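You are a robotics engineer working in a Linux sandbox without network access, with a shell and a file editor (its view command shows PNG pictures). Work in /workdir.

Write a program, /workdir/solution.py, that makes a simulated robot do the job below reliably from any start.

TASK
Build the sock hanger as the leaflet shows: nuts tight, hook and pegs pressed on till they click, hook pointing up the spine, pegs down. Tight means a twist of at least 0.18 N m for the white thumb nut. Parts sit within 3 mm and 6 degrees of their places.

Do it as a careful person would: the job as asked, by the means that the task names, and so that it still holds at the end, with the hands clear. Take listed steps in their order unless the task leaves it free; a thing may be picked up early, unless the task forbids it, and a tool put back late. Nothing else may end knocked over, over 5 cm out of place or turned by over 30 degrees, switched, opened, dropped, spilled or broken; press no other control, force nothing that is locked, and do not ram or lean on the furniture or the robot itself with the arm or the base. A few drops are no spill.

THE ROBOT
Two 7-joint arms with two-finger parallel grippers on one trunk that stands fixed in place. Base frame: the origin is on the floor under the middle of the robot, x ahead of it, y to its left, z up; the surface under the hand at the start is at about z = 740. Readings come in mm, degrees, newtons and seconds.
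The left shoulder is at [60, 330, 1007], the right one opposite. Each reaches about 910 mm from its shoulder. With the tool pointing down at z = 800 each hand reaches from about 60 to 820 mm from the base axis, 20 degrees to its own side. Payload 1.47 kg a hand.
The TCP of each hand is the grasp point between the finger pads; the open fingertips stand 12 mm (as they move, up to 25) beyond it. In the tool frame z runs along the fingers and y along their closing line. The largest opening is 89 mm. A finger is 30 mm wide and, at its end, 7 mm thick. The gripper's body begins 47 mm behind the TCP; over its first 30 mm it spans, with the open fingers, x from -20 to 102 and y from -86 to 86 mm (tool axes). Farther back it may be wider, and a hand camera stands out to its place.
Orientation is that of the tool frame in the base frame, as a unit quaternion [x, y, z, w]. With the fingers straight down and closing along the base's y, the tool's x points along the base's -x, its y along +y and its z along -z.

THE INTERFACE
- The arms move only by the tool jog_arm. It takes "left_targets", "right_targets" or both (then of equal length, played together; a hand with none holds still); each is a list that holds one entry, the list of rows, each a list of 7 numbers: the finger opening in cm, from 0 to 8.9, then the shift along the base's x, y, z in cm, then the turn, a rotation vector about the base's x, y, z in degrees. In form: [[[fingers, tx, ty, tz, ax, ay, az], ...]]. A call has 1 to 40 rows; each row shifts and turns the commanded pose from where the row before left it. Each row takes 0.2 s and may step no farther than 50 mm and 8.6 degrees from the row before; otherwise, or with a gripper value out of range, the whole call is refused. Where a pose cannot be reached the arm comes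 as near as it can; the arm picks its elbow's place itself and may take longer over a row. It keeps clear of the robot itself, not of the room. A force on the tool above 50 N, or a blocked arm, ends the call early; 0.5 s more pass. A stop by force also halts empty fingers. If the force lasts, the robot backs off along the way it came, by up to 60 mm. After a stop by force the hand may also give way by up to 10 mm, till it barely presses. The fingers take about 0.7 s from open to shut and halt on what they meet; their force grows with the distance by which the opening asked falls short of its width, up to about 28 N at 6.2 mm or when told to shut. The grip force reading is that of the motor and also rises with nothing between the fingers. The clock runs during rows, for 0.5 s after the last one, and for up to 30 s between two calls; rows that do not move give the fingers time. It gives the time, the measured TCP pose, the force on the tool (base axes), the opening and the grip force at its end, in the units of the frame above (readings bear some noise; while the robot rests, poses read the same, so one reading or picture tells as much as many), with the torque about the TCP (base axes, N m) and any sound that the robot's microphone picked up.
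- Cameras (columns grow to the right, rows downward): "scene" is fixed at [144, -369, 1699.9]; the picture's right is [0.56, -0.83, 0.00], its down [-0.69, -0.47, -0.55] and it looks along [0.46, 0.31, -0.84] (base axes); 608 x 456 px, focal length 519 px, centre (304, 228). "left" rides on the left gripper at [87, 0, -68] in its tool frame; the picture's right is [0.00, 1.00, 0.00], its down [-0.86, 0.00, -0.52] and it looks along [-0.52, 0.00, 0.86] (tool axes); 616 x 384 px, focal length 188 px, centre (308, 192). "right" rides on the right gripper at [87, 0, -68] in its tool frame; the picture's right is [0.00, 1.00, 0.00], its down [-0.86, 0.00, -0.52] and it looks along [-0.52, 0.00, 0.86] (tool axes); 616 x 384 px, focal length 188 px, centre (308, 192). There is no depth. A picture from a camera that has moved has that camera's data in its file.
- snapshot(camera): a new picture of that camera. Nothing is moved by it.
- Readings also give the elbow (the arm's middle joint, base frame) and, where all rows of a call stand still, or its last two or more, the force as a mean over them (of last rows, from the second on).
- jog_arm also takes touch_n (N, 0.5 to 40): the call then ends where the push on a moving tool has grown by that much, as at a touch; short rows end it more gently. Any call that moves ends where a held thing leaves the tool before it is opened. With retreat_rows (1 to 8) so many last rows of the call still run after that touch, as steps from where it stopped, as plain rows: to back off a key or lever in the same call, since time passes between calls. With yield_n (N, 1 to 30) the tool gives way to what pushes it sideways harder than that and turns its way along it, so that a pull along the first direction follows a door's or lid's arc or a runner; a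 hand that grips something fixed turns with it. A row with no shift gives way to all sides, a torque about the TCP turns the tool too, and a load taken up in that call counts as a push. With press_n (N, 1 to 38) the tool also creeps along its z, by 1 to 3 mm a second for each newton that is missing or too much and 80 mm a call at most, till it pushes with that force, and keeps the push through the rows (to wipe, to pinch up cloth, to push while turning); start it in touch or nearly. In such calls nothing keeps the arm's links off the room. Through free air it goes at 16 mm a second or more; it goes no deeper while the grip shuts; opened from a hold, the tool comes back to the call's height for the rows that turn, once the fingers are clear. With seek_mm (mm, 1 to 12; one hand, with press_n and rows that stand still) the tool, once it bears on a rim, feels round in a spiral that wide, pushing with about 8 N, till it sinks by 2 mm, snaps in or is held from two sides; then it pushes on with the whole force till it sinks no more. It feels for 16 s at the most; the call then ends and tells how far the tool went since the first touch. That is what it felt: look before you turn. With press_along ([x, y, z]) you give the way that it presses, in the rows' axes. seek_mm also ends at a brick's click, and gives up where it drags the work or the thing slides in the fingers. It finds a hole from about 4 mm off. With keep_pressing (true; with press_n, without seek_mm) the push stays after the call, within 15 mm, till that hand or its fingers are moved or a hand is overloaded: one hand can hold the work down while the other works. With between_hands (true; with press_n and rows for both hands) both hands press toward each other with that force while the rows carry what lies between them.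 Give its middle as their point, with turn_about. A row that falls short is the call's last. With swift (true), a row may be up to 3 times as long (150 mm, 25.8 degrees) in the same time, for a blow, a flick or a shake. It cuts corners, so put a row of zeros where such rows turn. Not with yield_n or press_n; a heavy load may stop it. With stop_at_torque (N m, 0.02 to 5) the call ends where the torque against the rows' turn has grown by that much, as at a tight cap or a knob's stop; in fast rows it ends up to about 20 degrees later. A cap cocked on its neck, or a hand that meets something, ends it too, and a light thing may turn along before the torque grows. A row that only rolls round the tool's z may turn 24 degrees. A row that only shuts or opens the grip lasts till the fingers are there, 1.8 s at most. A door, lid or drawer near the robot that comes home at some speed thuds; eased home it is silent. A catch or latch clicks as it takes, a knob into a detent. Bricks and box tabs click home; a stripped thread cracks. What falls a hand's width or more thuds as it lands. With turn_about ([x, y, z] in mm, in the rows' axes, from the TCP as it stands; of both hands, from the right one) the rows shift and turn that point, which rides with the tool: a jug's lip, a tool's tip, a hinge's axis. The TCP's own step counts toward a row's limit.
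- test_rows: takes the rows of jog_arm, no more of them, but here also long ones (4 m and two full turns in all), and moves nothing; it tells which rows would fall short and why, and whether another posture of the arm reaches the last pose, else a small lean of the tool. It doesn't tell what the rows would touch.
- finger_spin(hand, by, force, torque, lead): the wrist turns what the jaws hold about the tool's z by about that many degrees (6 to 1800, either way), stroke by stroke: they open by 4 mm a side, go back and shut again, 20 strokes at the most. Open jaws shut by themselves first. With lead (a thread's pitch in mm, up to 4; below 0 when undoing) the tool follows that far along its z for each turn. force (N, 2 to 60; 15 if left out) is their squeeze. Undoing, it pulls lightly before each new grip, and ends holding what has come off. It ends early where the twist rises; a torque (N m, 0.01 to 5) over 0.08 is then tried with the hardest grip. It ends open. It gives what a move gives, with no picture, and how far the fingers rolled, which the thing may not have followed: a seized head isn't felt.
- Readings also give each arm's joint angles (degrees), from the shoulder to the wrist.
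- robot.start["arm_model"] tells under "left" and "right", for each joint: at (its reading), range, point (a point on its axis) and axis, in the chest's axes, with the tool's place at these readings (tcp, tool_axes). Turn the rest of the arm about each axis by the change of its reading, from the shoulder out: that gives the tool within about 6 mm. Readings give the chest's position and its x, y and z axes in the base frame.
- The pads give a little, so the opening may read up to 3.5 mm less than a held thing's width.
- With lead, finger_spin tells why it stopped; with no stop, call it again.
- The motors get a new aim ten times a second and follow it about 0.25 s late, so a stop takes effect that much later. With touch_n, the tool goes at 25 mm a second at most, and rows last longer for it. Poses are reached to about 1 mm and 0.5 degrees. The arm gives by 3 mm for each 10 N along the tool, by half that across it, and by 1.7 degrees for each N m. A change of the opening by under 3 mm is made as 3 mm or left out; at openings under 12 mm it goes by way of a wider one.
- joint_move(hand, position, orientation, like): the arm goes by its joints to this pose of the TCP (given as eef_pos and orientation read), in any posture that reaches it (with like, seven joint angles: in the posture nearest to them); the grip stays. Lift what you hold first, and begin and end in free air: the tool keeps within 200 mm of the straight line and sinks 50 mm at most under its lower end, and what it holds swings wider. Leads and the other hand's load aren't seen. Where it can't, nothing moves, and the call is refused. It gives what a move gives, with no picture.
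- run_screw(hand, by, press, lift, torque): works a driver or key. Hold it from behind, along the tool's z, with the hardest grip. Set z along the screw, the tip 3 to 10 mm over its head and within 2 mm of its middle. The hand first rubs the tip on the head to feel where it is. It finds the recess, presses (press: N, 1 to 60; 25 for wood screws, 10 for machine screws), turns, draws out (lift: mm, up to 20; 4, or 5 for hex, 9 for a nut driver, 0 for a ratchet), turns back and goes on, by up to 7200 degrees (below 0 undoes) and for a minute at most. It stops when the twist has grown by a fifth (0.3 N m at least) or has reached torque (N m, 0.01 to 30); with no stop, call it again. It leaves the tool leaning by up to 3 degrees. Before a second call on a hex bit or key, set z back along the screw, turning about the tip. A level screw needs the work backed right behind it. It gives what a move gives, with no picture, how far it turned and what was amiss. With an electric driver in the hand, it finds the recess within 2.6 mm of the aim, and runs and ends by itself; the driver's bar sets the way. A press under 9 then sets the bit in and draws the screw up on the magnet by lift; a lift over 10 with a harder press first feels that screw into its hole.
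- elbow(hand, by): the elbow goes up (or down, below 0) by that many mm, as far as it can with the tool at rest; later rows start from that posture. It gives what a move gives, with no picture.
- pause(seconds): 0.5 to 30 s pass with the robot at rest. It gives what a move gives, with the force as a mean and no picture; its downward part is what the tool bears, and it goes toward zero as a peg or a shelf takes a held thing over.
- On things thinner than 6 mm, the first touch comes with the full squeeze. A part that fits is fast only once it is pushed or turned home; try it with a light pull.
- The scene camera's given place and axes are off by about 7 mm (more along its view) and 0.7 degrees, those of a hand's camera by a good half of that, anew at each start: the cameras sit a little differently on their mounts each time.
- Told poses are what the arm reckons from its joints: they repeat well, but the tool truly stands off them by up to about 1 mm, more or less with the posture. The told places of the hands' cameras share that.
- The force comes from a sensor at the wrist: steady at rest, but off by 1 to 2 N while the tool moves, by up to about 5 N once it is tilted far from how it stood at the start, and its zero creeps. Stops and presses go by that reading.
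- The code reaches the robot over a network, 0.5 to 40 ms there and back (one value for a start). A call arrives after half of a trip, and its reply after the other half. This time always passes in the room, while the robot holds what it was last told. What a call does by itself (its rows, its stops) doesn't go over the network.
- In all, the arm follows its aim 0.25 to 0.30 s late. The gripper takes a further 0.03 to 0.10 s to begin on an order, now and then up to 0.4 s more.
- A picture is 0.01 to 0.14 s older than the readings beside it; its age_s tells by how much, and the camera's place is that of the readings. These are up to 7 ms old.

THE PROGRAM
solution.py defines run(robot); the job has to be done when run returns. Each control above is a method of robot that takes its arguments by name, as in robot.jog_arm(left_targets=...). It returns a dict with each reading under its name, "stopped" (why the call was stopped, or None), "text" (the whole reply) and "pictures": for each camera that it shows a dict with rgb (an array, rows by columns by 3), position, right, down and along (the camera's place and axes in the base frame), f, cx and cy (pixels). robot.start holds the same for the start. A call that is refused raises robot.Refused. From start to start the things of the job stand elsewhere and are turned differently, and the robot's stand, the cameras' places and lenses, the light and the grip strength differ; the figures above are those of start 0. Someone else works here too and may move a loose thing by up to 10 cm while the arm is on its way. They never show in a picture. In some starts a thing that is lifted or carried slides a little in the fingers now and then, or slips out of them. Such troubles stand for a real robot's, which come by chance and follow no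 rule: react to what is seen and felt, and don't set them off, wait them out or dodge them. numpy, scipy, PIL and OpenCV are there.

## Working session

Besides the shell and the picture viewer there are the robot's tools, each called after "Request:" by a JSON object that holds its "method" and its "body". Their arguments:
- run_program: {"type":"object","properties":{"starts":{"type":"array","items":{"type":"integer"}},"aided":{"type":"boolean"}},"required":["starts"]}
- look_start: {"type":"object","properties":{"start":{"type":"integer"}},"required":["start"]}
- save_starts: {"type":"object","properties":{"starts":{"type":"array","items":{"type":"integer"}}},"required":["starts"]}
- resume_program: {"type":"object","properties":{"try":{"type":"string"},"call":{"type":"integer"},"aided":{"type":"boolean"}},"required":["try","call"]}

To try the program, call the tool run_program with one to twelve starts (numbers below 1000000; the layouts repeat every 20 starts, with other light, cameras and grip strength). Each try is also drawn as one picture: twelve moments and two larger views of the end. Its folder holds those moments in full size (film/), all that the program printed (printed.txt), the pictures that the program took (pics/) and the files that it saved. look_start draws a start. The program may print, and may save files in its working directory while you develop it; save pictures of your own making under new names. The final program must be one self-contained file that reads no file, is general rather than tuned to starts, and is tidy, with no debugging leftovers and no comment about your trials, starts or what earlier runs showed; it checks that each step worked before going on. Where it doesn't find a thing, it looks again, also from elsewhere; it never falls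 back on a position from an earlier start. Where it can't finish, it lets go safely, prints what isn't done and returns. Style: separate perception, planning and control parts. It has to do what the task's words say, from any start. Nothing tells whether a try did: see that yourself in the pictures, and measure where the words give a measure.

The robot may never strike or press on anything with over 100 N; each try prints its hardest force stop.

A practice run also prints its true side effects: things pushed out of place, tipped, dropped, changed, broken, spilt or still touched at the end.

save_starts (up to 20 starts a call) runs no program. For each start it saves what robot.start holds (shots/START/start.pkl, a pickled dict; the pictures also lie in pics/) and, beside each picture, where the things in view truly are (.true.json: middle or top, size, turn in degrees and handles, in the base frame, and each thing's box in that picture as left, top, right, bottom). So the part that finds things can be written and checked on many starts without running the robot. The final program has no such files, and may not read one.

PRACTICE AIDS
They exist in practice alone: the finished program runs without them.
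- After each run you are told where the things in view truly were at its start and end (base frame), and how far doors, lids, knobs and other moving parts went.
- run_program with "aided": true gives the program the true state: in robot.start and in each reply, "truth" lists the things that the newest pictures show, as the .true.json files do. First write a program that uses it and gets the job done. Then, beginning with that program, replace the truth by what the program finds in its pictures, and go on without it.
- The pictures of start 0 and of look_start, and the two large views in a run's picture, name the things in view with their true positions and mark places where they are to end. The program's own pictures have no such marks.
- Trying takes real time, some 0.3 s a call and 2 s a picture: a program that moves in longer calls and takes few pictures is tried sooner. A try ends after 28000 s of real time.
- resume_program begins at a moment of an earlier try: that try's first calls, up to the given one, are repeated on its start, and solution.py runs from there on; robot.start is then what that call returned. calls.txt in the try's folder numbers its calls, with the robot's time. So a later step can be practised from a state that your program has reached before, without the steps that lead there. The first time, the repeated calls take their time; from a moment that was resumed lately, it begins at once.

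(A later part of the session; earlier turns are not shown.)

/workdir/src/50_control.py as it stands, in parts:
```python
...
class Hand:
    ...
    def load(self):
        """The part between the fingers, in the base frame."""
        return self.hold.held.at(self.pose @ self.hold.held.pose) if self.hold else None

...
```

```bash
cd /workdir && cat src/30_perception.py | sed -n 330,730p
```

```text
        slacks, places = np.split(values[6:].reshape(-1, 3), [len(pictures)])
        errors = [2 * slacks.ravel(), 0.01 * places.ravel(), 0.1 * values[:3], 50 * values[3:6]]
        for view, index, points, pixels, normals, weight in seen:
            picture, (x, y, yaw) = pictures[view], places[index]
            camera = shifted(*slacks[view]) @ picture.told @ twisted(values[:6])
            local = apply(inverse(camera) @ parts[index].pose @ level(x, y, 0, yaw), points)
            miss = picture.centre + picture.focal * local[:, :2] / local[:, 2:] - pixels
            errors.append(weight * (miss * normals).sum(1))
        return np.concatenate(errors)

    values = np.zeros(6 + 3 * len(pictures) + 3 * len(parts))
    for _ in range(2):
        seen = sightings(pictures, parts)
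        sides = {(index, round(bearing(pictures[view].told[:3, 0]) / 60)) for view, index, *_ in seen}
        if len(sides) - len({index for index, _ in sides}) < 2:
            return None
        values = least_squares(residuals, values, loss='soft_l1', f_scale=0.3, x_scale='jac', max_nfev=15).x
        for picture in pictures:
            picture.pose = picture.told @ twisted(values[:6])
    return values[:6]


# ======================================================================================================
# Perception: the bench and the parts on it
# ======================================================================================================

GRID_CELL, GRID_CORNER, GRID_SIZE = 3.0, np.array([120.0, -900.0]), (600, 330)
LEAFLET_HEIGHT, LEAFLET_LEAN = 275.0, 0.45


def grid_points(z):
    rows, columns = np.indices(GRID_SIZE)
    return np.dstack([GRID_CORNER[0] + GRID_CELL * columns, GRID_CORNER[1] + GRID_CELL * rows, np.full(GRID_SIZE, z)])


def regions(mask, least_area):
    """The outlines of a grid mask's regions in mm, the largest first."""
    outlines = cv2.findContours(mask.astype(np.uint8), cv2.RETR_EXTERNAL, cv2.CHAIN_APPROX_NONE)[0]
    outlines = [(GRID_CORNER + GRID_CELL * outline[:, 0]).astype(np.float32) for outline in outlines]
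    return sorted((outline for outline in outlines if cv2.contourArea(outline) > least_area),
                  key=cv2.contourArea, reverse=True)


def side_planes(outline):
    """Upright planes (normal, offset) round an outline's convex hull, facing outward."""
    return np.insert(ConvexHull(outline).equations, 2, 0.0, axis=1)


def rectangle_planes(outline):
    """The four sides of a rectangular outline, regardless of bumps on them."""
    rough = side_planes(cv2.boxPoints(cv2.minAreaRect(outline)))
    nearest = (outline @ rough[:, :2].T + rough[:, 3]).argmax(1)
    normal = max(rough, key=lambda plane: plane[0])[:2]
    for side in np.flatnonzero(rough[:, 0] < -0.7):
        dx, dy, _, _ = cv2.fitLine(outline[nearest == side], cv2.DIST_L1, 0, 0.01, 0.001).ravel()
        normal = np.array([dy, -dx]) * np.sign(dy)
    planes = []
    for side, plane in enumerate(rough):
        way = direction(bearing(normal) + 90 * round((bearing(plane) - bearing(normal)) / 90))
        planes.append(np.r_[way, -np.median(outline[nearest == side] @ way[:2])])
    return np.array(planes)


def outside(planes, points):
    """How far the points are outside a convex solid; below zero within it."""
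    return (points @ planes[:, :3].T + planes[:, 3]).max(-1)


class Bench:
    """The wooden table, the dark board on it, and what stands in the hands' way: leaflet and side walls."""

    def __init__(self, pictures, board_z):
        self.board_z, self.table_z = board_z, board_z - BOARD_THICKNESS
        cells = grid_points(board_z)
        seen, wood = np.zeros(GRID_SIZE), np.zeros(GRID_SIZE)
        for picture in pictures:
            pixels = picture.project(cells)
            seen += sample(picture.clear, pixels, cv2.INTER_NEAREST)
            wood += sample(picture.classes['wood'] & picture.clear, pixels, cv2.INTER_NEAREST)
        is_wood = cv2.morphologyEx((wood > 0.5 * seen).astype(np.uint8), cv2.MORPH_OPEN, square(3))
        top = regions(is_wood, 20000)
        if not top:
            raise Setback('the table is not in view')
        self.table = side_planes(np.vstack(top))
        on_table = outside(self.table, cells) < -GRID_CELL

        covered = ((wood <= 0.5 * seen) & on_table).astype(np.uint8)
        boards = regions(cv2.morphologyEx(covered, cv2.MORPH_OPEN, square(25)), 100000)
        if not boards:
            raise Setback('the board is not in view')
        self.board = rectangle_planes(boards[0])
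        self.ahead = bearing(max(self.board, key=lambda plane: plane[0]))

        covered[outside(self.board, cells) < 20] = 0
        hidden = covered & cv2.dilate(cv2.erode(covered, square(11)), square(19))
        self.leaflets = [self._wedge(outline) for outline in regions(hidden, 10000)]
        self.walls = [np.r_[-normal, (np.vstack(top) @ normal[:2]).max()][None]
                      for normal in (direction(self.ahead - 90), direction(self.ahead + 90))]

    def _wedge(self, outline):
        """The space that a leaflet and its stand take up, from the foot of the region that they hide."""
        def foot(angle):
            depth = outline @ direction(angle)[:2]
            return outline[np.abs(depth - np.percentile(depth, 8)) < 4]

        angle = max(self.ahead + np.arange(-30, 30, 0.5), key=lambda angle: len(foot(angle)))
        ways = [direction(angle + side) for side in (180, 90, -90)]
        planes = [np.r_[way, -(foot(angle) @ way[:2]).max() - 3] for way in ways]
        planes[0] += LEAFLET_LEAN * np.array([0, 0, 1, -self.table_z])
        return np.vstack([*planes, (0, 0, 1, -self.table_z - LEAFLET_HEIGHT)])

    def ground_z(self, points, margin=0.0):
        return np.where(outside(self.board, points) < margin, self.board_z, self.table_z)

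    def room(self, points):
        """The least distance of the points from leaflet and walls."""
        return min(outside(planes, points).min() for planes in self.leaflets + self.walls)

    def room_for_arm(self, stance):
        """About how far the forearm's bulge stays from the walls; the elbow swings the way the wrist leans."""
        wrist = apply(stance.pose, [(0, 0, -WRIST_BEHIND), (0, 0, -1.6 * WRIST_BEHIND)])
        return min(outside(planes, wrist).min() for planes in self.walls) - FOREARM_BULGE

    def open_view(self, picture):
        """The pixels that show the table or what lies on it; a bar may stick out over its edge."""
        rows, columns = picture.clear.shape
        ends = picture.ground(np.dstack(np.meshgrid(np.arange(1.5, columns, 4), np.arange(1.5, rows, 4))), self.board_z)
        is_open = outside(self.table, ends) < 8
        for planes, share in product(self.leaflets, np.linspace(0.2, 1, 17)):
            is_open &= outside(planes, picture.eye + share * (ends - picture.eye)) > 2
        is_open = cv2.resize(is_open.astype(np.uint8), (columns, rows), interpolation=cv2.INTER_NEAREST)
        blobs = cv2.connectedComponents(picture.classes['teal'])[1]
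        is_bar = np.bincount(blobs.ravel(), is_open.ravel() - 0.5) > 0
        return (is_open | cv2.dilate(picture.classes['teal'] & is_bar[blobs], square(15))) & picture.clear

    def laid(self, kind, attitude, eye, spot):
        """The part in that attitude on the ground, with its middle on the ray from `eye` through `spot`."""
        shape = SHAPES[kind]
        z = self.ground_z(spot) - apply(attitude, shape.hull - shape.middle)[:, 2].min()
        middle = eye + (spot - eye) * (z - eye[2]) / (spot[2] - eye[2])
        return Part(kind, shifted(*middle) @ attitude @ shifted(*-shape.middle))

    def levelled(self, pose):
        """The pose brought down flat onto the board."""
        return level(*pose[:2, 3], self.board_z, yaw_of(pose))

    def bears_level(self, part):
        """Whether the part lies wholly on the table, or with its weight well on the board."""
        return (outside(self.board, apply(part.pose, part.shape.weight_at)) < -10
                or outside(self.board, part.cloud).min() > 8)

    def ways_to_lie(self, part):
        """The part as it is and, if it is near the board's edge, leaning on that edge."""
        beyond = part.cloud @ self.board[:, :3].T + self.board[:, 3]
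        if beyond.max() < 5 or beyond.max(1).min() > 8:
            return [part]
        edge = self.board[beyond.max(0).argmax()]
        lying = shifted(z=self.board_z - part.hull[:, 2].min()) @ part.pose
        hinge = np.r_[(part.middle - edge[:3] * (edge[:3] @ part.middle + edge[3]))[:2], self.board_z]
        tipping = np.cross(UP, edge[:3]) * np.arcsin(BOARD_THICKNESS / max(beyond.max(), 20))
        return [part, part.at(nudged(shifted(*hinge), np.r_[0, 0, 0, tipping]) @ shifted(*-hinge) @ lying)]


class Scene:
    """What lies where: the loose parts and those that are built in, kept up to date by every picture."""

    def __init__(self, bench):
        self.bench, self.loose, self.built = bench, [], {}
        self.play = {}      # by how much each bar is swung about its stud

    @property
    def parts(self):
        return self.loose + list(self.built.values())

    @property
    def frame(self):
        return [part for part in self.built.values() if part.kind in FRAME_KINDS]

    def loose_ones(self, kind):
        return [part for part in self.loose if part.kind == kind]

    def lacks(self, kind):
        return sum(seat.kind == kind for seat in LEAFLET) > sum(part.kind == kind for part in self.parts)

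    def is_tangled(self, part):
        return any(part.touches(other, within=10) for other in self.built.values())

    def build_in(self, seat, pose):
        self.built[seat.name] = Part(seat.kind, pose)
        self._place_assembly(self.built['spine'].pose)

    def take_out(self, seat):
        self.loose.append(self.built.pop(seat.name))

    def update(self, picture, held=None):
        view = picture.behind(held.bodies if held else [])
        whole = view.clear
        view.clear = whole & self.bench.open_view(picture)
        self.follow_assembly(view)
        apart = {colour: self._without_built(view, colour) for colour in COLOURS}
        self.loose = [part for part in self.loose if self._still_there(part, apart[part.shape.colour])]
        if not held:
            self._find_new_parts(view, whole)

    def _place_assembly(self, spine_pose):
        for seat in LEAFLET:
            if seat.name in self.built:
                base = self.built[seat.parent].pose @ seat.place if seat.parent else spine_pose
                self.built[seat.name].pose = base @ turned('z', self.play.get(seat.name, 0))

    def _without_built(self, picture, colour):
        alike = [part for part in self.built.values() if part.shape.colour == colour]
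        return picture.behind([body for part in alike for body in part.bodies])

    def _bare_frame(self, picture, assembly=None):
        """The picture less all that sits on the frame; `assembly` stands in for the built parts."""
        fittings = [part for part in assembly or self.built.values() if part.kind not in FRAME_KINDS]
        return picture.behind([body for part in fittings for body in part.bodies])

    def _frames_in(self, picture, within, swings):
        """The frame, at most that far shifted and swung, as it may show: its agreement, its parts, the bare picture."""
        trials, found, spine = [], [], self.built['spine'].pose
        for swing in swings:
            trial = [part.at(spine @ turned('z', swing) @ inverse(spine) @ part.pose) for part in self.built.values()]
            trials.append((slide_onto_colour(trial, picture, within) if within else 1, trial))
        for _, trial in sorted(trials, key=lambda entry: -entry[0])[:4]:
            frame, bare = [part for part in trial if part.kind in FRAME_KINDS], self._bare_frame(picture, trial)
            fit(frame, [bare], LYING)
            agreed, cover = agreement(frame, [bare]), min(bare.cover(part) for part in frame[1:] or frame)
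            if agreed > (0.7 * SURE if cover > 0.85 else SURE) and cover > 0.5:
                found.append((agreed, frame, bare))
        return found

    def follow_assembly(self, picture):
        frame = self.frame
        if not frame or picture.blur(frame[0].middle) > 3 or np.mean([picture.shows(part) for part in frame]) < 0.4:
            return
        found = (self._frames_in(picture, 0, [0]) + self._frames_in(picture, 20, range(-8, 9, 2))
                 or self._frames_in(picture, 150, range(-60, 61, 3)))
        if not found:
            return
        _, (spine, *bars), bare = max(found, key=lambda entry: entry[0])
        is_sharp = picture.blur(spine.middle) < 1.8
        for bar in bars:
            if is_sharp and bare.shows(bar) > 0.5:
                fit([bar], [bare], LYING, NARROW_SEARCH)
                self.play[f'{bar.kind} bar'] = np.clip(yaw_of(inverse(spine.pose) @ bar.pose), -3, 3)
        if is_sharp or np.abs(spine.hull - frame[0].hull).max() > 5:
            self._place_assembly(self.bench.levelled(spine.pose))

    def swing_of(self, kind, picture):
        """By how many degrees a bar is out of square with the spine; None if the picture doesn't tell."""
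        bare, frame = self._bare_frame(picture), [copy(part) for part in self.frame]
        fit(frame, [bare], LYING)
        spine, bar = frame[0], next(part for part in frame if part.kind == kind)
        between_bars = bare.behind([body for part in frame[1:] for body in part.bodies])
        for part, view in ((spine, between_bars), (bar, bare)):
            guesses = [part.at(part.pose @ turned('z', swing)) for swing in (0, 1.5, -1.5, 3, -3)]
            for guess in guesses:
                fit([guess], [view], ANCHORED)
            part.pose = max(guesses, key=lambda guess: agreement([guess], [view])).pose
            if agreement([part], [view]) < 0.6 * SURE:
                return None
        return yaw_of(inverse(spine.pose) @ bar.pose)

    def locate_seat(self, seat, picture):
        """The seat's pose as this very picture shows the frame round it; None if it doesn't show."""
        parent, own = self.built[seat.parent], self.built.get(seat.name)
        believed = parent.pose @ seat.place
        carriers = [copy(part) for part in (self.frame if parent.kind == 'spine' else [parent]) if part is not own]
        view = self._bare_frame(picture).behind(own.bodies if own else []).around(believed[:3, 3], 100)
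        fit(carriers, [view], ANCHORED)
        pose = carriers[0].pose @ seat.place
        return level(*pose[:2, 3], believed[2, 3], yaw_of(pose)) if agreement(carriers, [view]) > 0.75 * SURE else None

    @staticmethod
    def misfit(kind, place, picture):
        """How far, in mm and degrees, a part is off its place; without end if it doesn't show there."""
        ways = [shifted(z=z) for z in (0, 4, 8)] if kind == 'nut' else [turned('z', swing) for swing in (0, 7, -7)]
        guesses = [Part(kind, place @ way) for way in ways]
        for guess in guesses:
            fit([guess], [picture], ON_STUD if kind == 'nut' else ANCHORED)
        best = max(guesses, key=lambda guess: agreement([guess], [picture]))
        if agreement([best], [picture]) < (0.6 * SURE if picture.cover(best) > 0.4 else SURE):
            return np.inf, np.inf
        return gap(best.pose[:3, 3], place[:3, 3]), abs(yaw_of(inverse(place) @ best.pose))

    def _still_there(self, part, view):
        blur, shown = view.blur(part.middle), view.shows(part)
        if shown < 0.6 or blur > 3.5:
            return True
        may_flip = not part.examined and blur < 0.8 * part.blur
        unmoved = copy(part)
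        fit([unmoved], [view], LYING, NARROW_SEARCH)
        trial = best_fit(self._guesses(part, view) if may_flip else [copy(part)], [view], LYING)
        trial = max(trial, unmoved, key=lambda guess: merit(guess, [view]))
        has_moved = gap(trial.middle, part.middle) > 2 + 3 * blur
        if view.cover(trial) < 0.5 and agreement([trial], [view]) < SURE:
            return shown < 0.8 or view.cover(part) > 0.3
        if shown > 0.8 and (blur < part.blur or has_moved):
            part.pose, part.blur, part.examined = trial.pose, blur, part.examined and not has_moved
        return True

    def _guesses(self, part, picture, rolls=(0,), step=180, slopes=(0,)):
        """The part where it is, rolled about its length, with one end raised, and swung round in steps.

        A nut is also tried a little aside, and a bar one pin farther along, where it looks much the same.
        """
        axes, yaw, slides = 'yx', yaw_of(part.pose), (0,)
        if part.kind in PIN_X:
            axes, yaw, slides = 'xy', bearing(part.pose[:3, 0]), np.ptp(PIN_X[part.kind][:2]) * np.array([0, 1, -1])
        elif part.kind == 'nut':
            step, slides = min(step, 90), (6,)
        return [self.bench.laid(part.kind, turned('z', yaw + swing) @ turned(axes, (roll, slope)), picture.eye,
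                                part.middle + slide * direction(yaw + swing))
                for slide, roll, slope, swing in product(slides, rolls, slopes, range(0, 360, step))]

    def _find_new_parts(self, view, whole):
        fringe = cv2.dilate(1 - whole, square(3)) > 0
        for colour in COLOURS:
            kinds = [kind for kind in SHAPES if SHAPES[kind].colour == colour and not self._is_used_up(kind)]
            known = [body for part in self.parts if part.shape.colour == colour for body in part.bodies]
            fresh = view.classes[colour] & view.clear & (1 - view.silhouette(known, margin=3))
            fresh = cv2.morphologyEx(fresh, cv2.MORPH_CLOSE, square(3))
            count, labels, stats, middles = cv2.connectedComponentsWithStats(fresh)
            for label in range(1, count if kinds else 0):
                blur = view.blur(view.ground(middles[label], self.bench.board_z))
                if blur > 3.5 or not 200 < stats[label, cv2.CC_STAT_AREA] * blur ** 2 < 30000:
                    continue
                blob = labels == label
                for part in explain_blob(view, blob, kinds, self.bench):
                    may_be_more = part.kind in ('short', 'nut') and (blob & fringe).any()
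                    if view.shows(part) > 0.8 and not may_be_more:
                        self._admit(part, view, blur)

    def _is_used_up(self, kind):
        return all(seat.name in self.built for seat in LEAFLET if seat.kind == kind)

    def _admit(self, part, view, blur):
        if view.cover(part) < 0.5 or (part.shape.colour == 'white' and agreement([part], [view]) < 0.3):
            return
        alike = [other.cloud for other in self.parts if other.shape.colour == part.shape.colour]
        if not alike or (cKDTree(np.vstack(alike)).query(part.cloud)[0] < 5).mean() < 0.5:
            part.blur = blur
            self.loose.append(part)

    def come_to_rest(self, part):
        """How a part that is let go just over the ground is likely to lie."""
        return self.bench.laid(part.kind, part.shape.settled(part.pose), part.middle + 1000 * UP, part.middle)

    def lies_flat(self, part, picture):
        """Whether the picture shows the part lying level and face up; if so, it is posed by it."""
        if part.kind == 'nut':      # from one place it looks much the same however it lies
            return False
        picture = self._without_built(picture, part.shape.colour)
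        best = best_fit(self._guesses(part, picture, rolls=(0, 180)), [picture], LYING)
        is_flat = (max(tilt_of(best.pose), tilt_of(part.pose)) < 30 and self.bench.bears_level(best)
                   and agreement([best], [picture]) > SURE)
        if is_flat:
            part.pose, part.blur, part.examined = best.pose, picture.blur(best.middle), True
        return is_flat

    def _credit(self, guess, pictures, props):
        """The guess's merit, less what it floats or sinks and is off balance, unless an edge or a prop bears it."""
        is_free = self.bench.bears_level(guess) and not any(guess.touches(prop) for prop in props)
        height = (guess.hull[:, 2] - self.bench.ground_z(guess.hull)).min()
        afloat = abs(height) if is_free else -height * self.bench.bears_level(guess)
        unsteady = is_free * angle_between(guess.shape.settled(guess.pose)[2, :3], guess.pose[2, :3])
        return merit(guess, pictures) - np.clip((afloat - 1) / 8, 0, 0.3) - min(unsteady / 100, 0.2)

    def _best_attitude(self, part, pictures, credit, slopes):
        if part.kind in ('nut', 'hook'):
            guesses = self._guesses(part, pictures[0], (0, 45, 90, 180), 30, slopes)
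        else:
            guesses = self._guesses(part, pictures[0], (0, 30, -30, 90, -90, 180), 180, slopes)
        guesses = [way for guess in guesses for way in self.bench.ways_to_lie(guess)]
        for guess in guesses:
            slide_onto_colour([guess], pictures[0])
            slide_in_depth(guess, pictures)
            fit([guess], pictures, ANYHOW)
        guesses = [copy(guess) for guess in sorted(guesses, key=credit, reverse=True)[:5] for _ in range(2)]
        for guess, reaches in zip(guesses, cycle((WIDE_SEARCH, FAR_SEARCH))):
            fit([guess], pictures, ANYHOW, reaches)
        return max(guesses, key=credit)

    def find_attitude(self, part, pictures):
        """Poses a part that may lean, or lie on its side or back, by several pictures; False if it can't."""
        pictures = [self._without_built(picture, part.shape.colour) for picture in pictures]
        props = [other for other in self.parts if other is not part and part.touches(other, within=15)]
        credit = partial(self._credit, pictures=pictures, props=props)
        rise = min(np.degrees(PROP_HEIGHT / part.shape.radius), 35)
        slopes = (0, rise, -rise) if props and part.kind != 'nut' else (0,)
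        best = self._best_attitude(part, pictures, credit, slopes)
        if gap(best.middle, part.middle) > 6 or credit(best) < PLAUSIBLE:
            best = max(best, self._best_attitude(best, pictures, credit, slopes), key=credit)
        flat = best_fit(self._guesses(best, pictures[0], rolls=(0, 180)), pictures, LYING)
        is_alike = angle_between(flat.pose[:3, 2], best.pose[:3, 2]) < 25
        if self.bench.bears_level(flat) and merit(flat, pictures) > credit(best) - 0.2 * is_alike:
            best = flat
        part.pose, part.blur, part.examined = best.pose, min(picture.blur(best.middle) for picture in pictures), True
        return merit(best, pictures) > PLAUSIBLE
```

```bash
cd /workdir && cat src/50_control.py; cat dbg_tail.py
```

```text
# ======================================================================================================
# Control
# ======================================================================================================

HARDEST_PRESS, FRAME_WEIGHT = 45.0, 1.2         # N
NUT_TORQUE, NUT_LEAD = 0.25, 1.25


class Link:
    """The robot, its latest readings, and how many clicks it has heard."""

    def __init__(self, robot):
        self.robot, self.readings, self.clicks = robot, dict(robot.start), 0

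    def call(self, control, **arguments):
        """Runs a control and returns why it was stopped, or None."""
        try:
            reply = getattr(self.robot, control)(**arguments)
        except self.robot.Refused as refusal:
            raise Refusal(f'the robot refused a call ({refusal})') from refusal
        self.readings.update(reply)
        self.clicks += any(sound in str(reply.get('heard')) for sound in ('snap', 'click'))
        return reply['stopped']


class Hand:
    """One arm with its gripper and camera. Each move starts from the measured pose, so errors don't add up."""

    def __init__(self, link, name):
        self.link, self.name = link, name
        self.model = link.readings['arm_model'][name]
        self.opening = min(self.width, 89.0)
        self.mount = np.zeros(6)        # how the camera sits off its told place
        self.hold = None

    def read(self, quantity):
        return self.link.readings[f'{self.name}_{quantity}']

    @property
    def pose(self):
        return pose_of(self.read('eef_pos'), Rotation.from_quat(self.read('orientation')).as_matrix())

    @property
    def stance(self):
        return Stance.near(self.pose)

    @property
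    def width(self):
        return self.read('gripper_width')

    @property
    def push(self):
        return self.read('ft_force')[2]

    @property
    def load(self):
        """The part between the fingers, in the base frame."""
        return self.hold.held.at(self.pose @ self.hold.held.pose) if self.hold else None

    @property
    def has_its_load(self):
        return self.hold is not None and self.hold.grip.width - 4 < self.width < self.hold.width + 3

    @property
    def bodies(self):
        return [apply(self.pose, corners_of(box)) for box in gripper_boxes(self.width)]

    def picture(self):
        self.link.call('snapshot', camera=self.name)
        return Picture(self.link.readings['pictures'][self.name], self.mount, self.bodies[:FINGER_BOXES])

    def row(self, shift=(0, 0, 0), turn=(0, 0, 0)):
        return [float(value) for value in (self.opening / 10, *np.divide(shift, 10), *turn)]

    def jog(self, rows, **options):
        """Plays the rows and returns why they were stopped, or None."""
        for first in range(0, len(rows), 40):
            if stopped := self.link.call('jog_arm', **{f'{self.name}_targets': [rows[first:first + 40]]}, **options):
                return stopped
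        return None

    def rows_through(self, stances, step=45.0):
        """Straight rows through the stances, rolling the way round that the last joint allows."""
        rows, pose = [], self.pose
        roll_by_pitch = wrapped(posture(self.name, self.stance).roll - wrist_roll(self.name, self.stance))
        roll = SIDE[self.name] * self.read('joint angles')[6] - roll_by_pitch
        for goal in stances:
            if goal is not stances[-1] and np.abs(goal.pose - pose)[:3].max(0) @ (50, 50, 50, 1) < 3:
                continue
            rows += [self.row()] * bool(rows)       # a halt, so that the corner isn't cut
            start = Stance.near(pose)
            swing = heading(self.name, goal.position) - heading(self.name, start.position)
            turn = wrapped(goal.facing - start.facing)
            turn = min((turn - 360, turn, turn + 360), key=lambda angle: abs(roll + angle - swing))
            roll += turn - swing
            shift, lean = goal.position - start.position, goal.pitch - start.pitch
            count = int(np.ceil(max(np.linalg.norm(shift) / step, np.hypot(turn, lean) / 8, 1)))
            for share in np.arange(1, count + 1) / count:
                ahead = Stance(start.position + share * shift, start.facing + share * turn,
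                               start.pitch + share * lean).pose
                spin = Rotation.from_matrix(ahead[:3, :3] @ pose[:3, :3].T).as_rotvec(degrees=True)
                rows.append(self.row(ahead[:3, 3] - pose[:3, 3], spin * min(1, 8.5 / (np.linalg.norm(spin) + 1e-9))))
                pose = ahead
        return rows

    def is_at(self, stance, within, askew=2.0):
        error = inverse(stance.pose) @ self.pose
        return (np.linalg.norm(error[:3, 3]) <= within
                and np.degrees(Rotation.from_matrix(error[:3, :3]).magnitude()) <= askew)

    def move(self, *stances, within=3.0):
        """Goes through free air, and makes up for what it misses of the last stance."""
        for way in (stances, stances[-1:], stances[-1:]):
            if stopped := self.jog(self.rows_through(way) + [self.row()]):
                raise Setback(f'the {self.name} hand was {stopped}')
            if self.is_at(stances[-1], within):
                return
        if not self.is_at(stances[-1], within + 4, askew=4):
            raise Setback(f'the {self.name} hand falls short')

    def rise(self, height):
        self.move(self.stance.raised(height))

    def drift(self):
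        """How far the joints are from their easy angles, and how far the tool would stray on their way there."""
        now, easy = self.read('joint angles'), easy_joints(self.name, self.model, self.stance)
        way = np.array([tool_pose(self.model, angles)[:3, 3] for angles in np.linspace(now, easy, 7)])
        return np.abs(easy - now)[2:].max(), np.linalg.norm(way - way[0], axis=1).max()

    def lift_elbow(self):
        self.link.call('elbow', hand=self.name, by=300)

    def swing_to(self, stance):
        """Goes by the joints into the arm's easy posture."""
        if stopped := self.link.call('joint_move', hand=self.name, position=stance.position.tolist(),
                                     orientation=Rotation.from_matrix(stance.pose[:3, :3]).as_quat().tolist(),
                                     like=easy_joints(self.name, self.model, stance).tolist()):
            raise Setback(f'the {self.name} arm was {stopped}')

    def set_fingers(self, opening):
        self.opening = opening
        self.jog([self.row()])

    def feel_toward(self, goal, force=2.5, step=1.5):
        """Goes slowly until the tool touches something; returns how far above the goal it ends."""
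        self.jog(self.rows_through([goal], step), touch_n=force)
        return self.pose[2, 3] - goal.position[2]

    def reach_down(self, stance):
        """Brings the open fingers down round something, from just above it."""
        self.move(stance.raised(22), within=1.5)
        if self.feel_toward(stance, force=4, step=4) > 3:
            raise Setback('the fingers met something on their way down')

    def grasp(self, hold, lift):
        """Takes a part from just above it and lifts it that high."""
        self.opening = hold.opening
        self.reach_down(hold.stance)
        offset = apply(inverse(self.pose), hold.stance.position) * (1, 0, 1)
        self.hold = hold._replace(held=hold.held.at(shifted(*offset) @ hold.held.pose))
        self.set_fingers(0)
        if not self.has_its_load:
            self.let_go()
            raise Setback('the fingers did not close on the part')
        self.rise(lift)

    def let_go(self):
        hold, self.hold = self.hold, None
        self.set_fingers(hold.opening)

    def set_down(self, stance, height=24):
        """Lowers the held part gently, from that high above the stance, until it bears; tells whether it got down."""
        self.move(stance.raised(height))
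        return any(self.feel_toward(stance.raised(-3)) < 6 for _ in range(2))

    def put_down_here(self):
        """Lowers whatever it holds onto what lies below, and lets go."""
        if self.has_its_load:
            self.feel_toward(self.stance.raised(TABLE_Z - self.load.hull[:, 2].min()), step=4)
            self.let_go()
            self.rise(HEADROOM)

    def straighten(self, pose):
        """Frees the held bar, which hangs askew on its stud, with a push; then turns it square and sets it down."""
        self.feel_toward(self.stance.raised(-12), force=10)
        self.set_down(Stance.near(pose @ inverse(self.hold.held.pose)), height=9)

    def slip_on(self, goal, fit):
        """Lowers the held part over its pin, feeling round for the hole if need be; tells whether it is on."""
        self.move(goal.raised(fit.entry + 3), within=1.5)
        unloaded = self.push
        self.feel_toward(goal.raised(fit.rest - 3))
        if self.pose[2, 3] > goal.position[2] + fit.rest + 3:
            self.jog([self.row()] * 5, press_n=5, seek_mm=4)
        return self.pose[2, 3] < goal.position[2] + fit.rest + 3 or self.has_caught(unloaded)

    def has_caught(self, unloaded):
        """Whether a light pull brings the hanger along, as it does with a nut that has slid down in the fingers."""
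        stance = self.stance
        self.jog([self.row(UP * 9)] + [self.row()] * 5)
        if unloaded - self.push < FRAME_WEIGHT / 2:
            return False
        self.feel_toward(stance.raised(-2))
        return True

    def click_home(self, stance):
        """Presses down harder and harder until it clicks; tells whether it did."""
        self.move(stance.raised(4), within=1.5)
        way = -UP - 0.35 * direction(heading(self.name, stance.position))      # a pressing arm gives way outward
        clicks, zero, depth, stopped = self.link.clicks, self.push, 0.0, None
        while self.link.clicks == clicks and not stopped and self.push - zero < HARDEST_PRESS - 1.5 and depth < 50:
            step = min(6.0, (HARDEST_PRESS - self.push + zero) / 1.6)
            stopped = self.jog([self.row(way * step / 2)] * 2 + [self.row()])
            depth += step
        if not stopped:
            self.jog([self.row(-way * depth / 3)] * 3)
        self.move(stance.raised(20))
        return self.link.clicks > clicks

    def hold_down(self, stance):
        """Pins the work to the board until the hand's next move."""
        self.move(stance.raised(6))
        self.jog([self.row()] * 5, press_n=10, press_along=[0, 0, -1], keep_pressing=True)
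        if abs(self.pose[2, 3] - stance.position[2]) > 5:
            raise Setback('the finger missed the bar that it is to hold')

    def screw_down(self):
        """Spins the nut between the fingers and rises; tells whether it came tight."""
        for _ in range(4):
            stopped = self.link.call('finger_spin', hand=self.name, by=1080, force=15, torque=NUT_TORQUE, lead=NUT_LEAD)
            self.opening = self.width
            if stopped:
                break
        self.rise(HEADROOM)
        return 'torque asked' in str(stopped)

    def nip(self, width, turn=0.0):
        """Closes the fingers to that width, turns them counterclockwise, opens them again and rises."""
        opening, count = self.opening, int(np.ceil(turn / 8))
        self.set_fingers(width)
        self.jog([self.row(turn=UP * turn / count) for _ in range(count)] + [self.row()])
        self.set_fingers(opening)
        self.rise(HEADROOM)


# ---- development wrapper
import pickle, functools, traceback, time as _time
_NAME={'white hanger spine':'spine','long teal bar':'long','short teal bar':'short','pink hanger peg':'peg','white hanger hook':'hook','white thumb nut':'nut'}
_CENTRE=dict(spine=(0,0,13.5),long=(0,-6,7),short=(0,-6,7),peg=(0,-25.7,6),hook=(0,33,8),nut=(0,0,9))
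_G=dict(depth=0,n=0,shots=[],truth=[],b=None,f=None)
def _log(*a):
    t=_G['b'].link.readings['t'] if _G['b'] else 0
    _G['f'].write(f"{t:7.1f} {'  '*_G['depth']}"+' '.join(str(x) for x in a)+'\n'); _G['f'].flush()
def _r(v,n=1): return '['+','.join(f'{x:.{n}f}' for x in np.ravel(v))+']'
def _err(kind,pose):
    T=[t for t in _G['truth'] if _NAME.get(t['name'])==kind]
    if not T: return ''
    c=apply(pose,_CENTRE[kind]); t=min(T,key=lambda t:gap(t['centre'],c))
    return f" err{_r(np.r_[c-t['centre'],0 if kind=='nut' else wrapped(yaw_of(pose)-t['yaw'])])}tt{t.get('tilt')}"
def _s(x):
    if isinstance(x,Part): return f"<{x.kind} {_r(x.middle,0)} y{yaw_of(x.pose):.0f} t{tilt_of(x.pose):.0f}>"
    if isinstance(x,Hold): return f"<hold {x.hand} g{[g is x.grip for g in GRIPS[x.held.kind]].index(True)} {_s(x.stance)} c{x.cost:.1f} {'fits' if x.fits else 'relay'}>"
    if isinstance(x,Stance): return f"{_r(x.position)}f{x.facing:.0f}p{x.pitch:.0f}"
    if isinstance(x,(Seat,Hand)): return x.name
    if isinstance(x,(Picture,Scene,Builder)) or callable(x): return ''
    if isinstance(x,np.ndarray): return _r(np.r_[x[:3,3],yaw_of(x)]) if x.shape==(4,4) else _r(x,2)
    if isinstance(x,(tuple,list)): return '('+' '.join(_s(y) for y in x)+')'
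    if isinstance(x,float): return f'{x:.2f}'
    if isinstance(x,dict): return '{'+' '.join(f'{k}:{_s(v)}' for k,v in x.items())+'}'
    return str(x)
def _trace(owner,name,enter=True,extra=None):
    f=owner[name] if isinstance(owner,dict) else getattr(owner,name)
    @functools.wraps(f)
    def g(*a,**k):
        if enter: _log('>',name,_s(a))
        _G['depth']+=1
        try: r=f(*a,**k)
        except Setback as e:
            _G['depth']-=1; _log('!',name,e); raise
        _G['depth']-=1
        _log('<' if enter else '=',name,'' if enter else _s(a),'->',_s(r),extra(r,*a) if extra else '')
        return r
    if isinstance(owner,dict): owner[name]=g
    else: setattr(owner,name,staticmethod(g) if isinstance(vars(owner)[name],staticmethod) else g)
def _swing_truth():
    T={_NAME.get(t['name']):t for t in _G['truth']}
    return str([round(wrapped(T[k]['yaw']-T['spine']['yaw']),1) for k in ('short','long') if k in T and 'spine' in T]+[t['yaw']-T['spine']['yaw'] for t in _G['truth'] if 'nut' in t['name'] and 'spine' in T])
_call=Link.call
def _logged(self,control,**k):
    _G['n']+=1
    before=self.clicks; st=_call(self,control,**k); R=self.readings
    h=k.get('hand') or k.get('camera') or ('left' if 'left_targets' in k else 'right')
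    if control=='snapshot':
        b=_G['b']; hand=b.hands[h]; _G['truth']=R.get('truth') or []
        sc=b.scene
        _G['shots'].append(dict(call=_G['n'],t=R['t'],hand=h,shot={a:v for a,v in R['pictures'][h].items() if a!='rgb'},tool=hand.pose,opening=hand.width,mount=hand.mount.copy(),truth=_G['truth'],
            held=(hand.hold.held.kind,hand.hold.held.pose.copy()) if hand.hold else None,site=b.site,play=dict(sc.play) if sc else None,
            bench=dict(vars(sc.bench)) if sc else None,loose=[(q.kind,q.pose.copy(),q.blur,q.examined) for q in sc.loose] if sc else None,built={a:(q.kind,q.pose.copy()) for a,q in sc.built.items()} if sc else None))
        _log(f"#{_G['n']} picture {len(_G['shots'])-1} {h}")
    else:
        rows=k.get(h+'_targets',[[]])[0]
        _log(f"#{_G['n']} {control} {h} {len(rows)}",{a:v for a,v in k.items() if 'targets' not in a and a not in ('hand','position','orientation','like')} or '',_r(R[h+'_eef_pos']),'F',_r(R[h+'_ft_force']),'w',R[h+'_gripper_width'],'q',_r(R[h+'_joint angles'],0),'CLICK' if self.clicks>before else '',(st or '')[:110],R.get('heard') or '',R.get('fingers rolled') if control=='finger_spin' else '')
    R.pop('heard',None)
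    return st
Link.call=_logged
for _n in 'prepare search_for probe_board calibrate_camera take lay_down line_up put_in tighten press_on build recover aim_at reach_round move_hanger look_over_site'.split(): _trace(Builder,_n)
for _n in 'grasp slip_on click_home set_down hold_down swing_to nip'.split(): _trace(Hand,_n)
_trace(Hand,'screw_down'); _trace(Hand,'feel_toward',False)
_trace(Builder,'examine',True,lambda r,b,q,p: _s(q)+_err(q.kind,q.pose)+f' agr{agreement([q],[p]):.2f}')
_trace(Scene,'swing_of',False,lambda r,sc,k,p: _swing_truth()); _trace(Scene,'locate_seat',False); _trace(Scene,'misfit',False)
_trace(Scene,'find_attitude',False,lambda r,sc,q,P: f'merit{merit(q,P):.2f}')
_trace(globals(),'refit_held',False,lambda r,held,tool,p: '' if r is None else f"d{_r(r.pose[:3,3]-held.pose[:3,3])} tilt{tilt_of(tool@r.pose):.1f} agr{agreement([r.at(tool@r.pose)],[p]):.2f}"+_err(r.kind,tool@r.pose))
for _n in 'calibrate next_part choose_site resting_place carrying_hold'.split(): _trace(globals(),_n,False)
_update=Scene.update
def _upd(self,picture,held=None):
    old=list(self.loose); sp=self.built['spine'].pose.copy() if self.built else None
    _update(self,picture,held)
    new=[q for q in self.loose if q not in old]; gone=[q for q in old if q not in self.loose]
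    txt=''.join(' +'+_s(q)+_err(q.kind,q.pose) for q in new)+''.join(' -'+_s(q) for q in gone)
    if sp is not None:
        q=self.built['spine'].pose
        if np.abs(q-sp).max()>1e-6: txt+=f" frame{_r(np.r_[(q-sp)[:2,3],wrapped(yaw_of(q)-yaw_of(sp))])}"+_err('spine',q)+' play'+_r(list(self.play.values()))
    if txt: _log('scene',txt)
Scene.update=_upd
def run(robot):
    _G['f']=open('trace.txt','w'); b=_G['b']=Builder(robot)
    try: b.run()
    except Exception:
        _log(traceback.format_exc()); print(traceback.format_exc()[-700:])
    finally:
        pickle.dump(_G['shots'],open('shots.pkl','wb'))
        print('t',b.link.readings['t'],'cpu',round(_time.process_time()))
```

```bash
cd /workdir/runs/039_start101 && n=$(grep -n "falls short" trace.txt | head -1 | cut -d: -f1) && sed -n "$((n-45)),$((n+22))p" trace.txt | cut -c1-260
```

```text
 1863.3   < look_over_site  -> None 
 1863.3 < recover  -> None 
 1863.3 > build ( peg 6 of the long bar)
 1863.3   = next_part ( peg 6 of the long bar [548.0,0.0,750.5,-90.0] ) -> (<peg [642,48,756] y-24 t0> [501.9,-36.0,750.5,-90.2]) 
 1863.3   > take ( <peg [642,48,756] y-24 t0> [501.9,-36.0,750.5,-90.2])
 1865.1     #838 jog_arm left 2  [529.3,97.8,917.1] F [-1.1,-0.4,-1.1] w 32.0 q [31,6,-3,121,-8,42,33]    
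 1865.1     > swing_to (left [529.3,97.8,917.1]f-0p12)
 1866.2       #839 joint_move left 0  [529.3,97.9,916.8] F [-1.1,-0.3,-1.2] w 32.0 q [49,7,-21,121,-5,42,31]    
 1866.2     < swing_to  -> None 
 1869.2     #840 jog_arm left 12  [647.0,59.7,823.4] F [-1.0,-0.3,-0.5] w 32.0 q [42,46,-25,78,20,61,80]    
 1869.2     #841 picture 173 left
 1869.2     scene  frame[0.4,-0.5,-0.0] err[-0.2,0.3,0.0,-0.2]tt0 play[0.0,-0.1]
 1869.2     > examine ( <peg [642,48,756] y-24 t0> )
 1869.2       > aim_at ( [642.21,48.18,756.15] )
 1874.5         #842 jog_arm left 19  [695.2,122.0,821.8] F [-0.8,-0.2,-0.8] w 0.0 q [20,49,-3,70,3,62,-39]    
 1874.5       < aim_at  -> left 
 1874.5       #843 picture 174 left
 1874.5       > aim_at ( [642.21,48.18,756.15] )
 1878.2         #844 jog_arm left 15  [660.3,127.2,825.0] F [-0.9,-0.3,-1.1] w 0.0 q [23,33,1,100,-36,38,-96]    
 1878.2       < aim_at  -> left 
 1878.2       #845 picture 175 left
 1878.2       = find_attitude ( <peg [642,47,756] y-23 t180> (  )) -> True merit1.57
 1878.2     < examine  -> None <peg [642,47,756] y-23 t180> err[0.2,0.4,-0.3,-179.8]tt180 agr0.73
 1889.6     #846 jog_arm left 40  [647.8,62.3,827.8] F [-0.9,0.0,-0.3] w 32.0 q [23,47,-12,75,42,70,63]    
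 1889.6     #847 picture 176 left
 1889.6     scene  frame[0.5,-0.6,-0.1] err[0.3,-0.3,0.0,-0.2]tt0 play[0.0,-0.1]
 1889.6     > examine ( <peg [642,47,756] y-23 t180> )
 1889.6     < examine  -> None <peg [643,47,756] y-23 t180> err[0.9,0.5,-0.3,-179.5]tt180 agr0.68
 1889.6     > grasp (left <hold left g0 [649.0,62.1,781.7]f67p-30 c18.0 relay>)
 1891.9       #848 jog_arm left 2  [649.1,61.9,803.8] F [-1.0,-0.3,-0.1] w 32.0 q [23,50,-12,74,42,68,62]    
 1893.7         #849 jog_arm left 6 {'touch_n': 4} [649.5,61.5,781.9] F [-0.9,-0.2,-0.1] w 32.0 q [23,52,-11,75,43,66,61]    
 1893.7       = feel_toward (left [649.0,62.1,781.7]f67p-30) -> 0.25 
 1894.6       #850 jog_arm left 1  [649.6,61.5,781.9] F [-0.9,-0.3,0.0] w 18.7 q [23,52,-11,75,43,66,61]    
 1895.8       #851 jog_arm left 3  [649.1,61.8,827.8] F [-0.9,0.0,-0.2] w 18.7 q [23,48,-12,74,41,70,64]    
 1895.8     < grasp  -> None 
 1895.8   < take  -> left 
 1895.8   > lay_down ( left [501.85,-35.99,750.55])
 1895.8     = resting_place ( <peg [643,47,802] y-22 t180> <hold left g0 [649.0,62.1,781.7]f67p-30 c18.0 relay> (<spine [548,0,764] y-90 t0> <short [600,97,758] y-90 t0> <long [512,97,758] y-90 t0> <nut [606,97,774] y-90 t0> <nut [518,97,774] y-90 t0> <hook [6
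 1897.5     #852 jog_arm left 2  [649.7,61.9,848.6] F [-1.1,-0.2,-0.4] w 18.7 q [23,46,-12,73,41,72,65]    
 1897.5     > swing_to (left [649.7,61.9,848.6]f68p-30)
 1898.7       #853 joint_move left 0  [649.5,62.2,848.7] F [-0.7,-0.2,-0.5] w 18.7 q [37,51,-36,72,57,80,59]    
 1898.7     < swing_to  -> None 
 1901.5     #854 jog_arm left 16  [605.8,-86.9,845.8] F [-0.8,-0.6,-0.9] w 18.7 q [82,67,-60,71,16,58,80]    
 1902.2     #855 jog_arm left 4  [605.9,-86.9,845.9] F [-0.7,-0.6,-0.9] w 18.7 q [82,67,-59,71,16,58,80]    
 1903.0     #856 jog_arm left 4  [605.9,-86.9,845.8] F [-0.7,-0.5,-0.9] w 18.7 q [82,67,-59,71,16,58,80]    
 1903.0   ! lay_down the left hand falls short
 1903.0 ! build the left hand falls short
 1903.0 > recover ()
 1903.0   > lay_down ( left [620.23,-75.45,821.95])
 1903.0     = resting_place ( <peg [620,-75,822] y-51 t111> <hold left g0 [649.0,62.1,781.7]f67p-30 c18.0 relay> (<spine [548,0,764] y-90 t0> <short [600,97,758] y-90 t0> <long [512,97,758] y-90 t0> <nut [606,97,774] y-90 t0> <nut [518,97,774] y-90 t0> <hook [
 1904.3     #857 jog_arm left 8  [605.9,-86.8,847.1] F [-0.6,-0.3,-1.0] w 18.7 q [82,67,-60,71,16,58,80]    
 1905.1     #858 jog_arm left 4  [605.9,-86.8,847.0] F [-0.7,-0.4,-1.1] w 18.7 q [82,67,-60,71,16,58,80]    
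 1905.9     #859 jog_arm left 4  [605.9,-86.8,847.0] F [-0.6,-0.4,-1.0] w 18.7 q [82,67,-60,71,16,58,80]    
 1905.9   ! lay_down the left hand falls short
 1905.9 ! recover the left hand falls short
 1905.9 > recover ()
 1905.9   > lay_down ( left [620.24,-75.36,823.15])
 1905.9     = resting_place ( <peg [620,-75,823] y-51 t111> <hold left g0 [649.0,62.1,781.7]f67p-30 c18.0 relay> (<spine [548,0,764] y-90 t0> <short [600,97,758] y-90 t0> <long [512,97,758] y-90 t0> <nut [606,97,774] y-90 t0> <nut [518,97,774] y-90 t0> <hook [
 1907.3     #860 jog_arm left 8  [605.9,-86.8,847.0] F [-0.6,-0.3,-1.0] w 18.7 q [82,67,-60,71,16,58,80]    
 1908.0     #861 jog_arm left 4  [605.9,-86.8,847.0] F [-0.6,-0.4,-1.0] w 18.7 q [82,67,-60,71,16,58,80]    
 1908.8     #862 jog_arm left 4  [605.9,-86.8,847.0] F [-0.7,-0.5,-1.0] w 18.7 q [82,67,-60,71,16,58,80]    
 1908.8   ! lay_down the left hand falls short
 1908.8 ! recover the left hand falls short
 1908.8 > recover ()
 1908.8   > lay_down ( left [620.24,-75.36,823.15])
 1908.8     = resting_place ( <peg [620,-75,823] y-51 t111> <hold left g0 [649.0,62.1,781.7]f67p-30 c18.0 relay> (<spine [548,0,764] y-90 t0> <short [600,97,758] y-90 t0> <long [512,97,758] y-90 t0> <nut [606,97,774] y-90 t0> <nut [518,97,774] y-90 t0> <hook [
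 1910.2     #863 jog_arm left 8  [605.9,-86.8,847.0] F [-0.6,-0.3,-1.0] w 18.7 q [82,67,-60,71,16,58,80]    
 1910.9     #864 jog_arm left 4  [605.9,-86.8,847.0] F [-0.6,-0.5,-1.1] w 18.7 q [82,67,-60,71,16,58,80]    
```

```bash
cd /workdir/runs/039_start115 && n=$(grep -n "> build (spine" trace.txt | head -1 | cut -d: -f1) && sed -n "$n,\$p" trace.txt | grep -v "jog_arm\|elbow\|joint_move" | head -150 | cut -c1-240
```

```text
sed: -e expression #1, char 1: unknown command: ','
```

```bash
cd /workdir/runs/039_start101 && grep -n "resting_place" trace.txt | tail -3 | sed 's/.*-> //' ; grep "jog_arm\|joint_move\|elbow" trace.txt | tail -12 | cut -c1-200;  sed -n 850,860p calls.txt | cut -c1-400; python3 -c "
import pickle;d=pickle.load(open('/workdir/shots/0/start.pkl','rb'));print(d['arm_model']['left']['range'])"
```

```text
[592.7,-132.9,798.3]f30p60 
[592.7,-132.9,798.3]f30p60 
[592.7,-132.9,798.3]f30p60 
 1977.8     #933 jog_arm left 4  [605.9,-86.8,847.0] F [-0.8,0.0,-1.0] w 18.7 q [82,67,-60,71,16,58,80]    
 1978.6     #934 jog_arm left 4  [605.9,-86.8,847.0] F [-0.7,0.0,-1.0] w 18.7 q [82,67,-60,71,16,58,80]    
 1980.0     #935 jog_arm left 8  [605.9,-86.8,847.0] F [-0.7,-0.1,-1.1] w 18.7 q [82,67,-60,71,16,58,80]    
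 1980.8     #936 jog_arm left 4  [605.9,-86.8,847.0] F [-0.8,-0.1,-1.0] w 18.7 q [82,67,-60,71,16,58,80]    
 1981.5     #937 jog_arm left 4  [605.9,-86.8,847.0] F [-0.8,-0.1,-1.0] w 18.7 q [82,67,-60,71,16,58,80]    
 1983.0     #938 jog_arm left 8  [605.9,-86.8,847.0] F [-0.8,0.0,-0.9] w 18.7 q [82,67,-60,71,16,58,80]    
 1983.7     #939 jog_arm left 4  [605.9,-86.8,847.0] F [-0.8,-0.1,-1.0] w 18.7 q [82,67,-60,71,16,58,80]    
 1984.5     #940 jog_arm left 4  [605.9,-86.8,847.0] F [-0.7,0.0,-1.0] w 18.7 q [82,67,-60,71,16,58,80]    
 1985.9   #941 jog_arm left 13 {'touch_n': 2.5} [606.1,-87.0,834.7] F [-0.9,0.0,-1.2] w 18.7 q [82,68,-59,72,16,57,80]    
 1986.8 #942 jog_arm left 1  [606.1,-87.0,834.8] F [-0.9,0.1,-1.2] w 31.7 q [82,68,-59,72,16,57,80]    
 1988.2 #943 jog_arm left 3  [606.1,-87.2,858.0] F [-0.9,-0.1,-1.0] w 31.7 q [86,74,-72,69,31,63,72]    
 1989.2 #944 jog_arm left 2  [606.0,-86.6,880.7] F [-0.9,0.0,-0.9] w 31.7 q [86,72,-73,69,30,64,71]    
850 1894.6 s jog_arm
851 1895.8 s jog_arm
852 1897.5 s jog_arm
853 1898.7 s joint_move
854 1901.5 s jog_arm
855 1902.2 s jog_arm
856 1903.0 s jog_arm
857 1904.3 s jog_arm
858 1905.1 s jog_arm
859 1905.9 s jog_arm
860 1907.3 s jog_arm
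[[-175.0, 175.0], [-116.0, 118.0], [-175.0, 175.0], [-3.0, 181.0], [-175.0, 175.0], [-95.0, 178.0], [-175.0, 175.0]]
```

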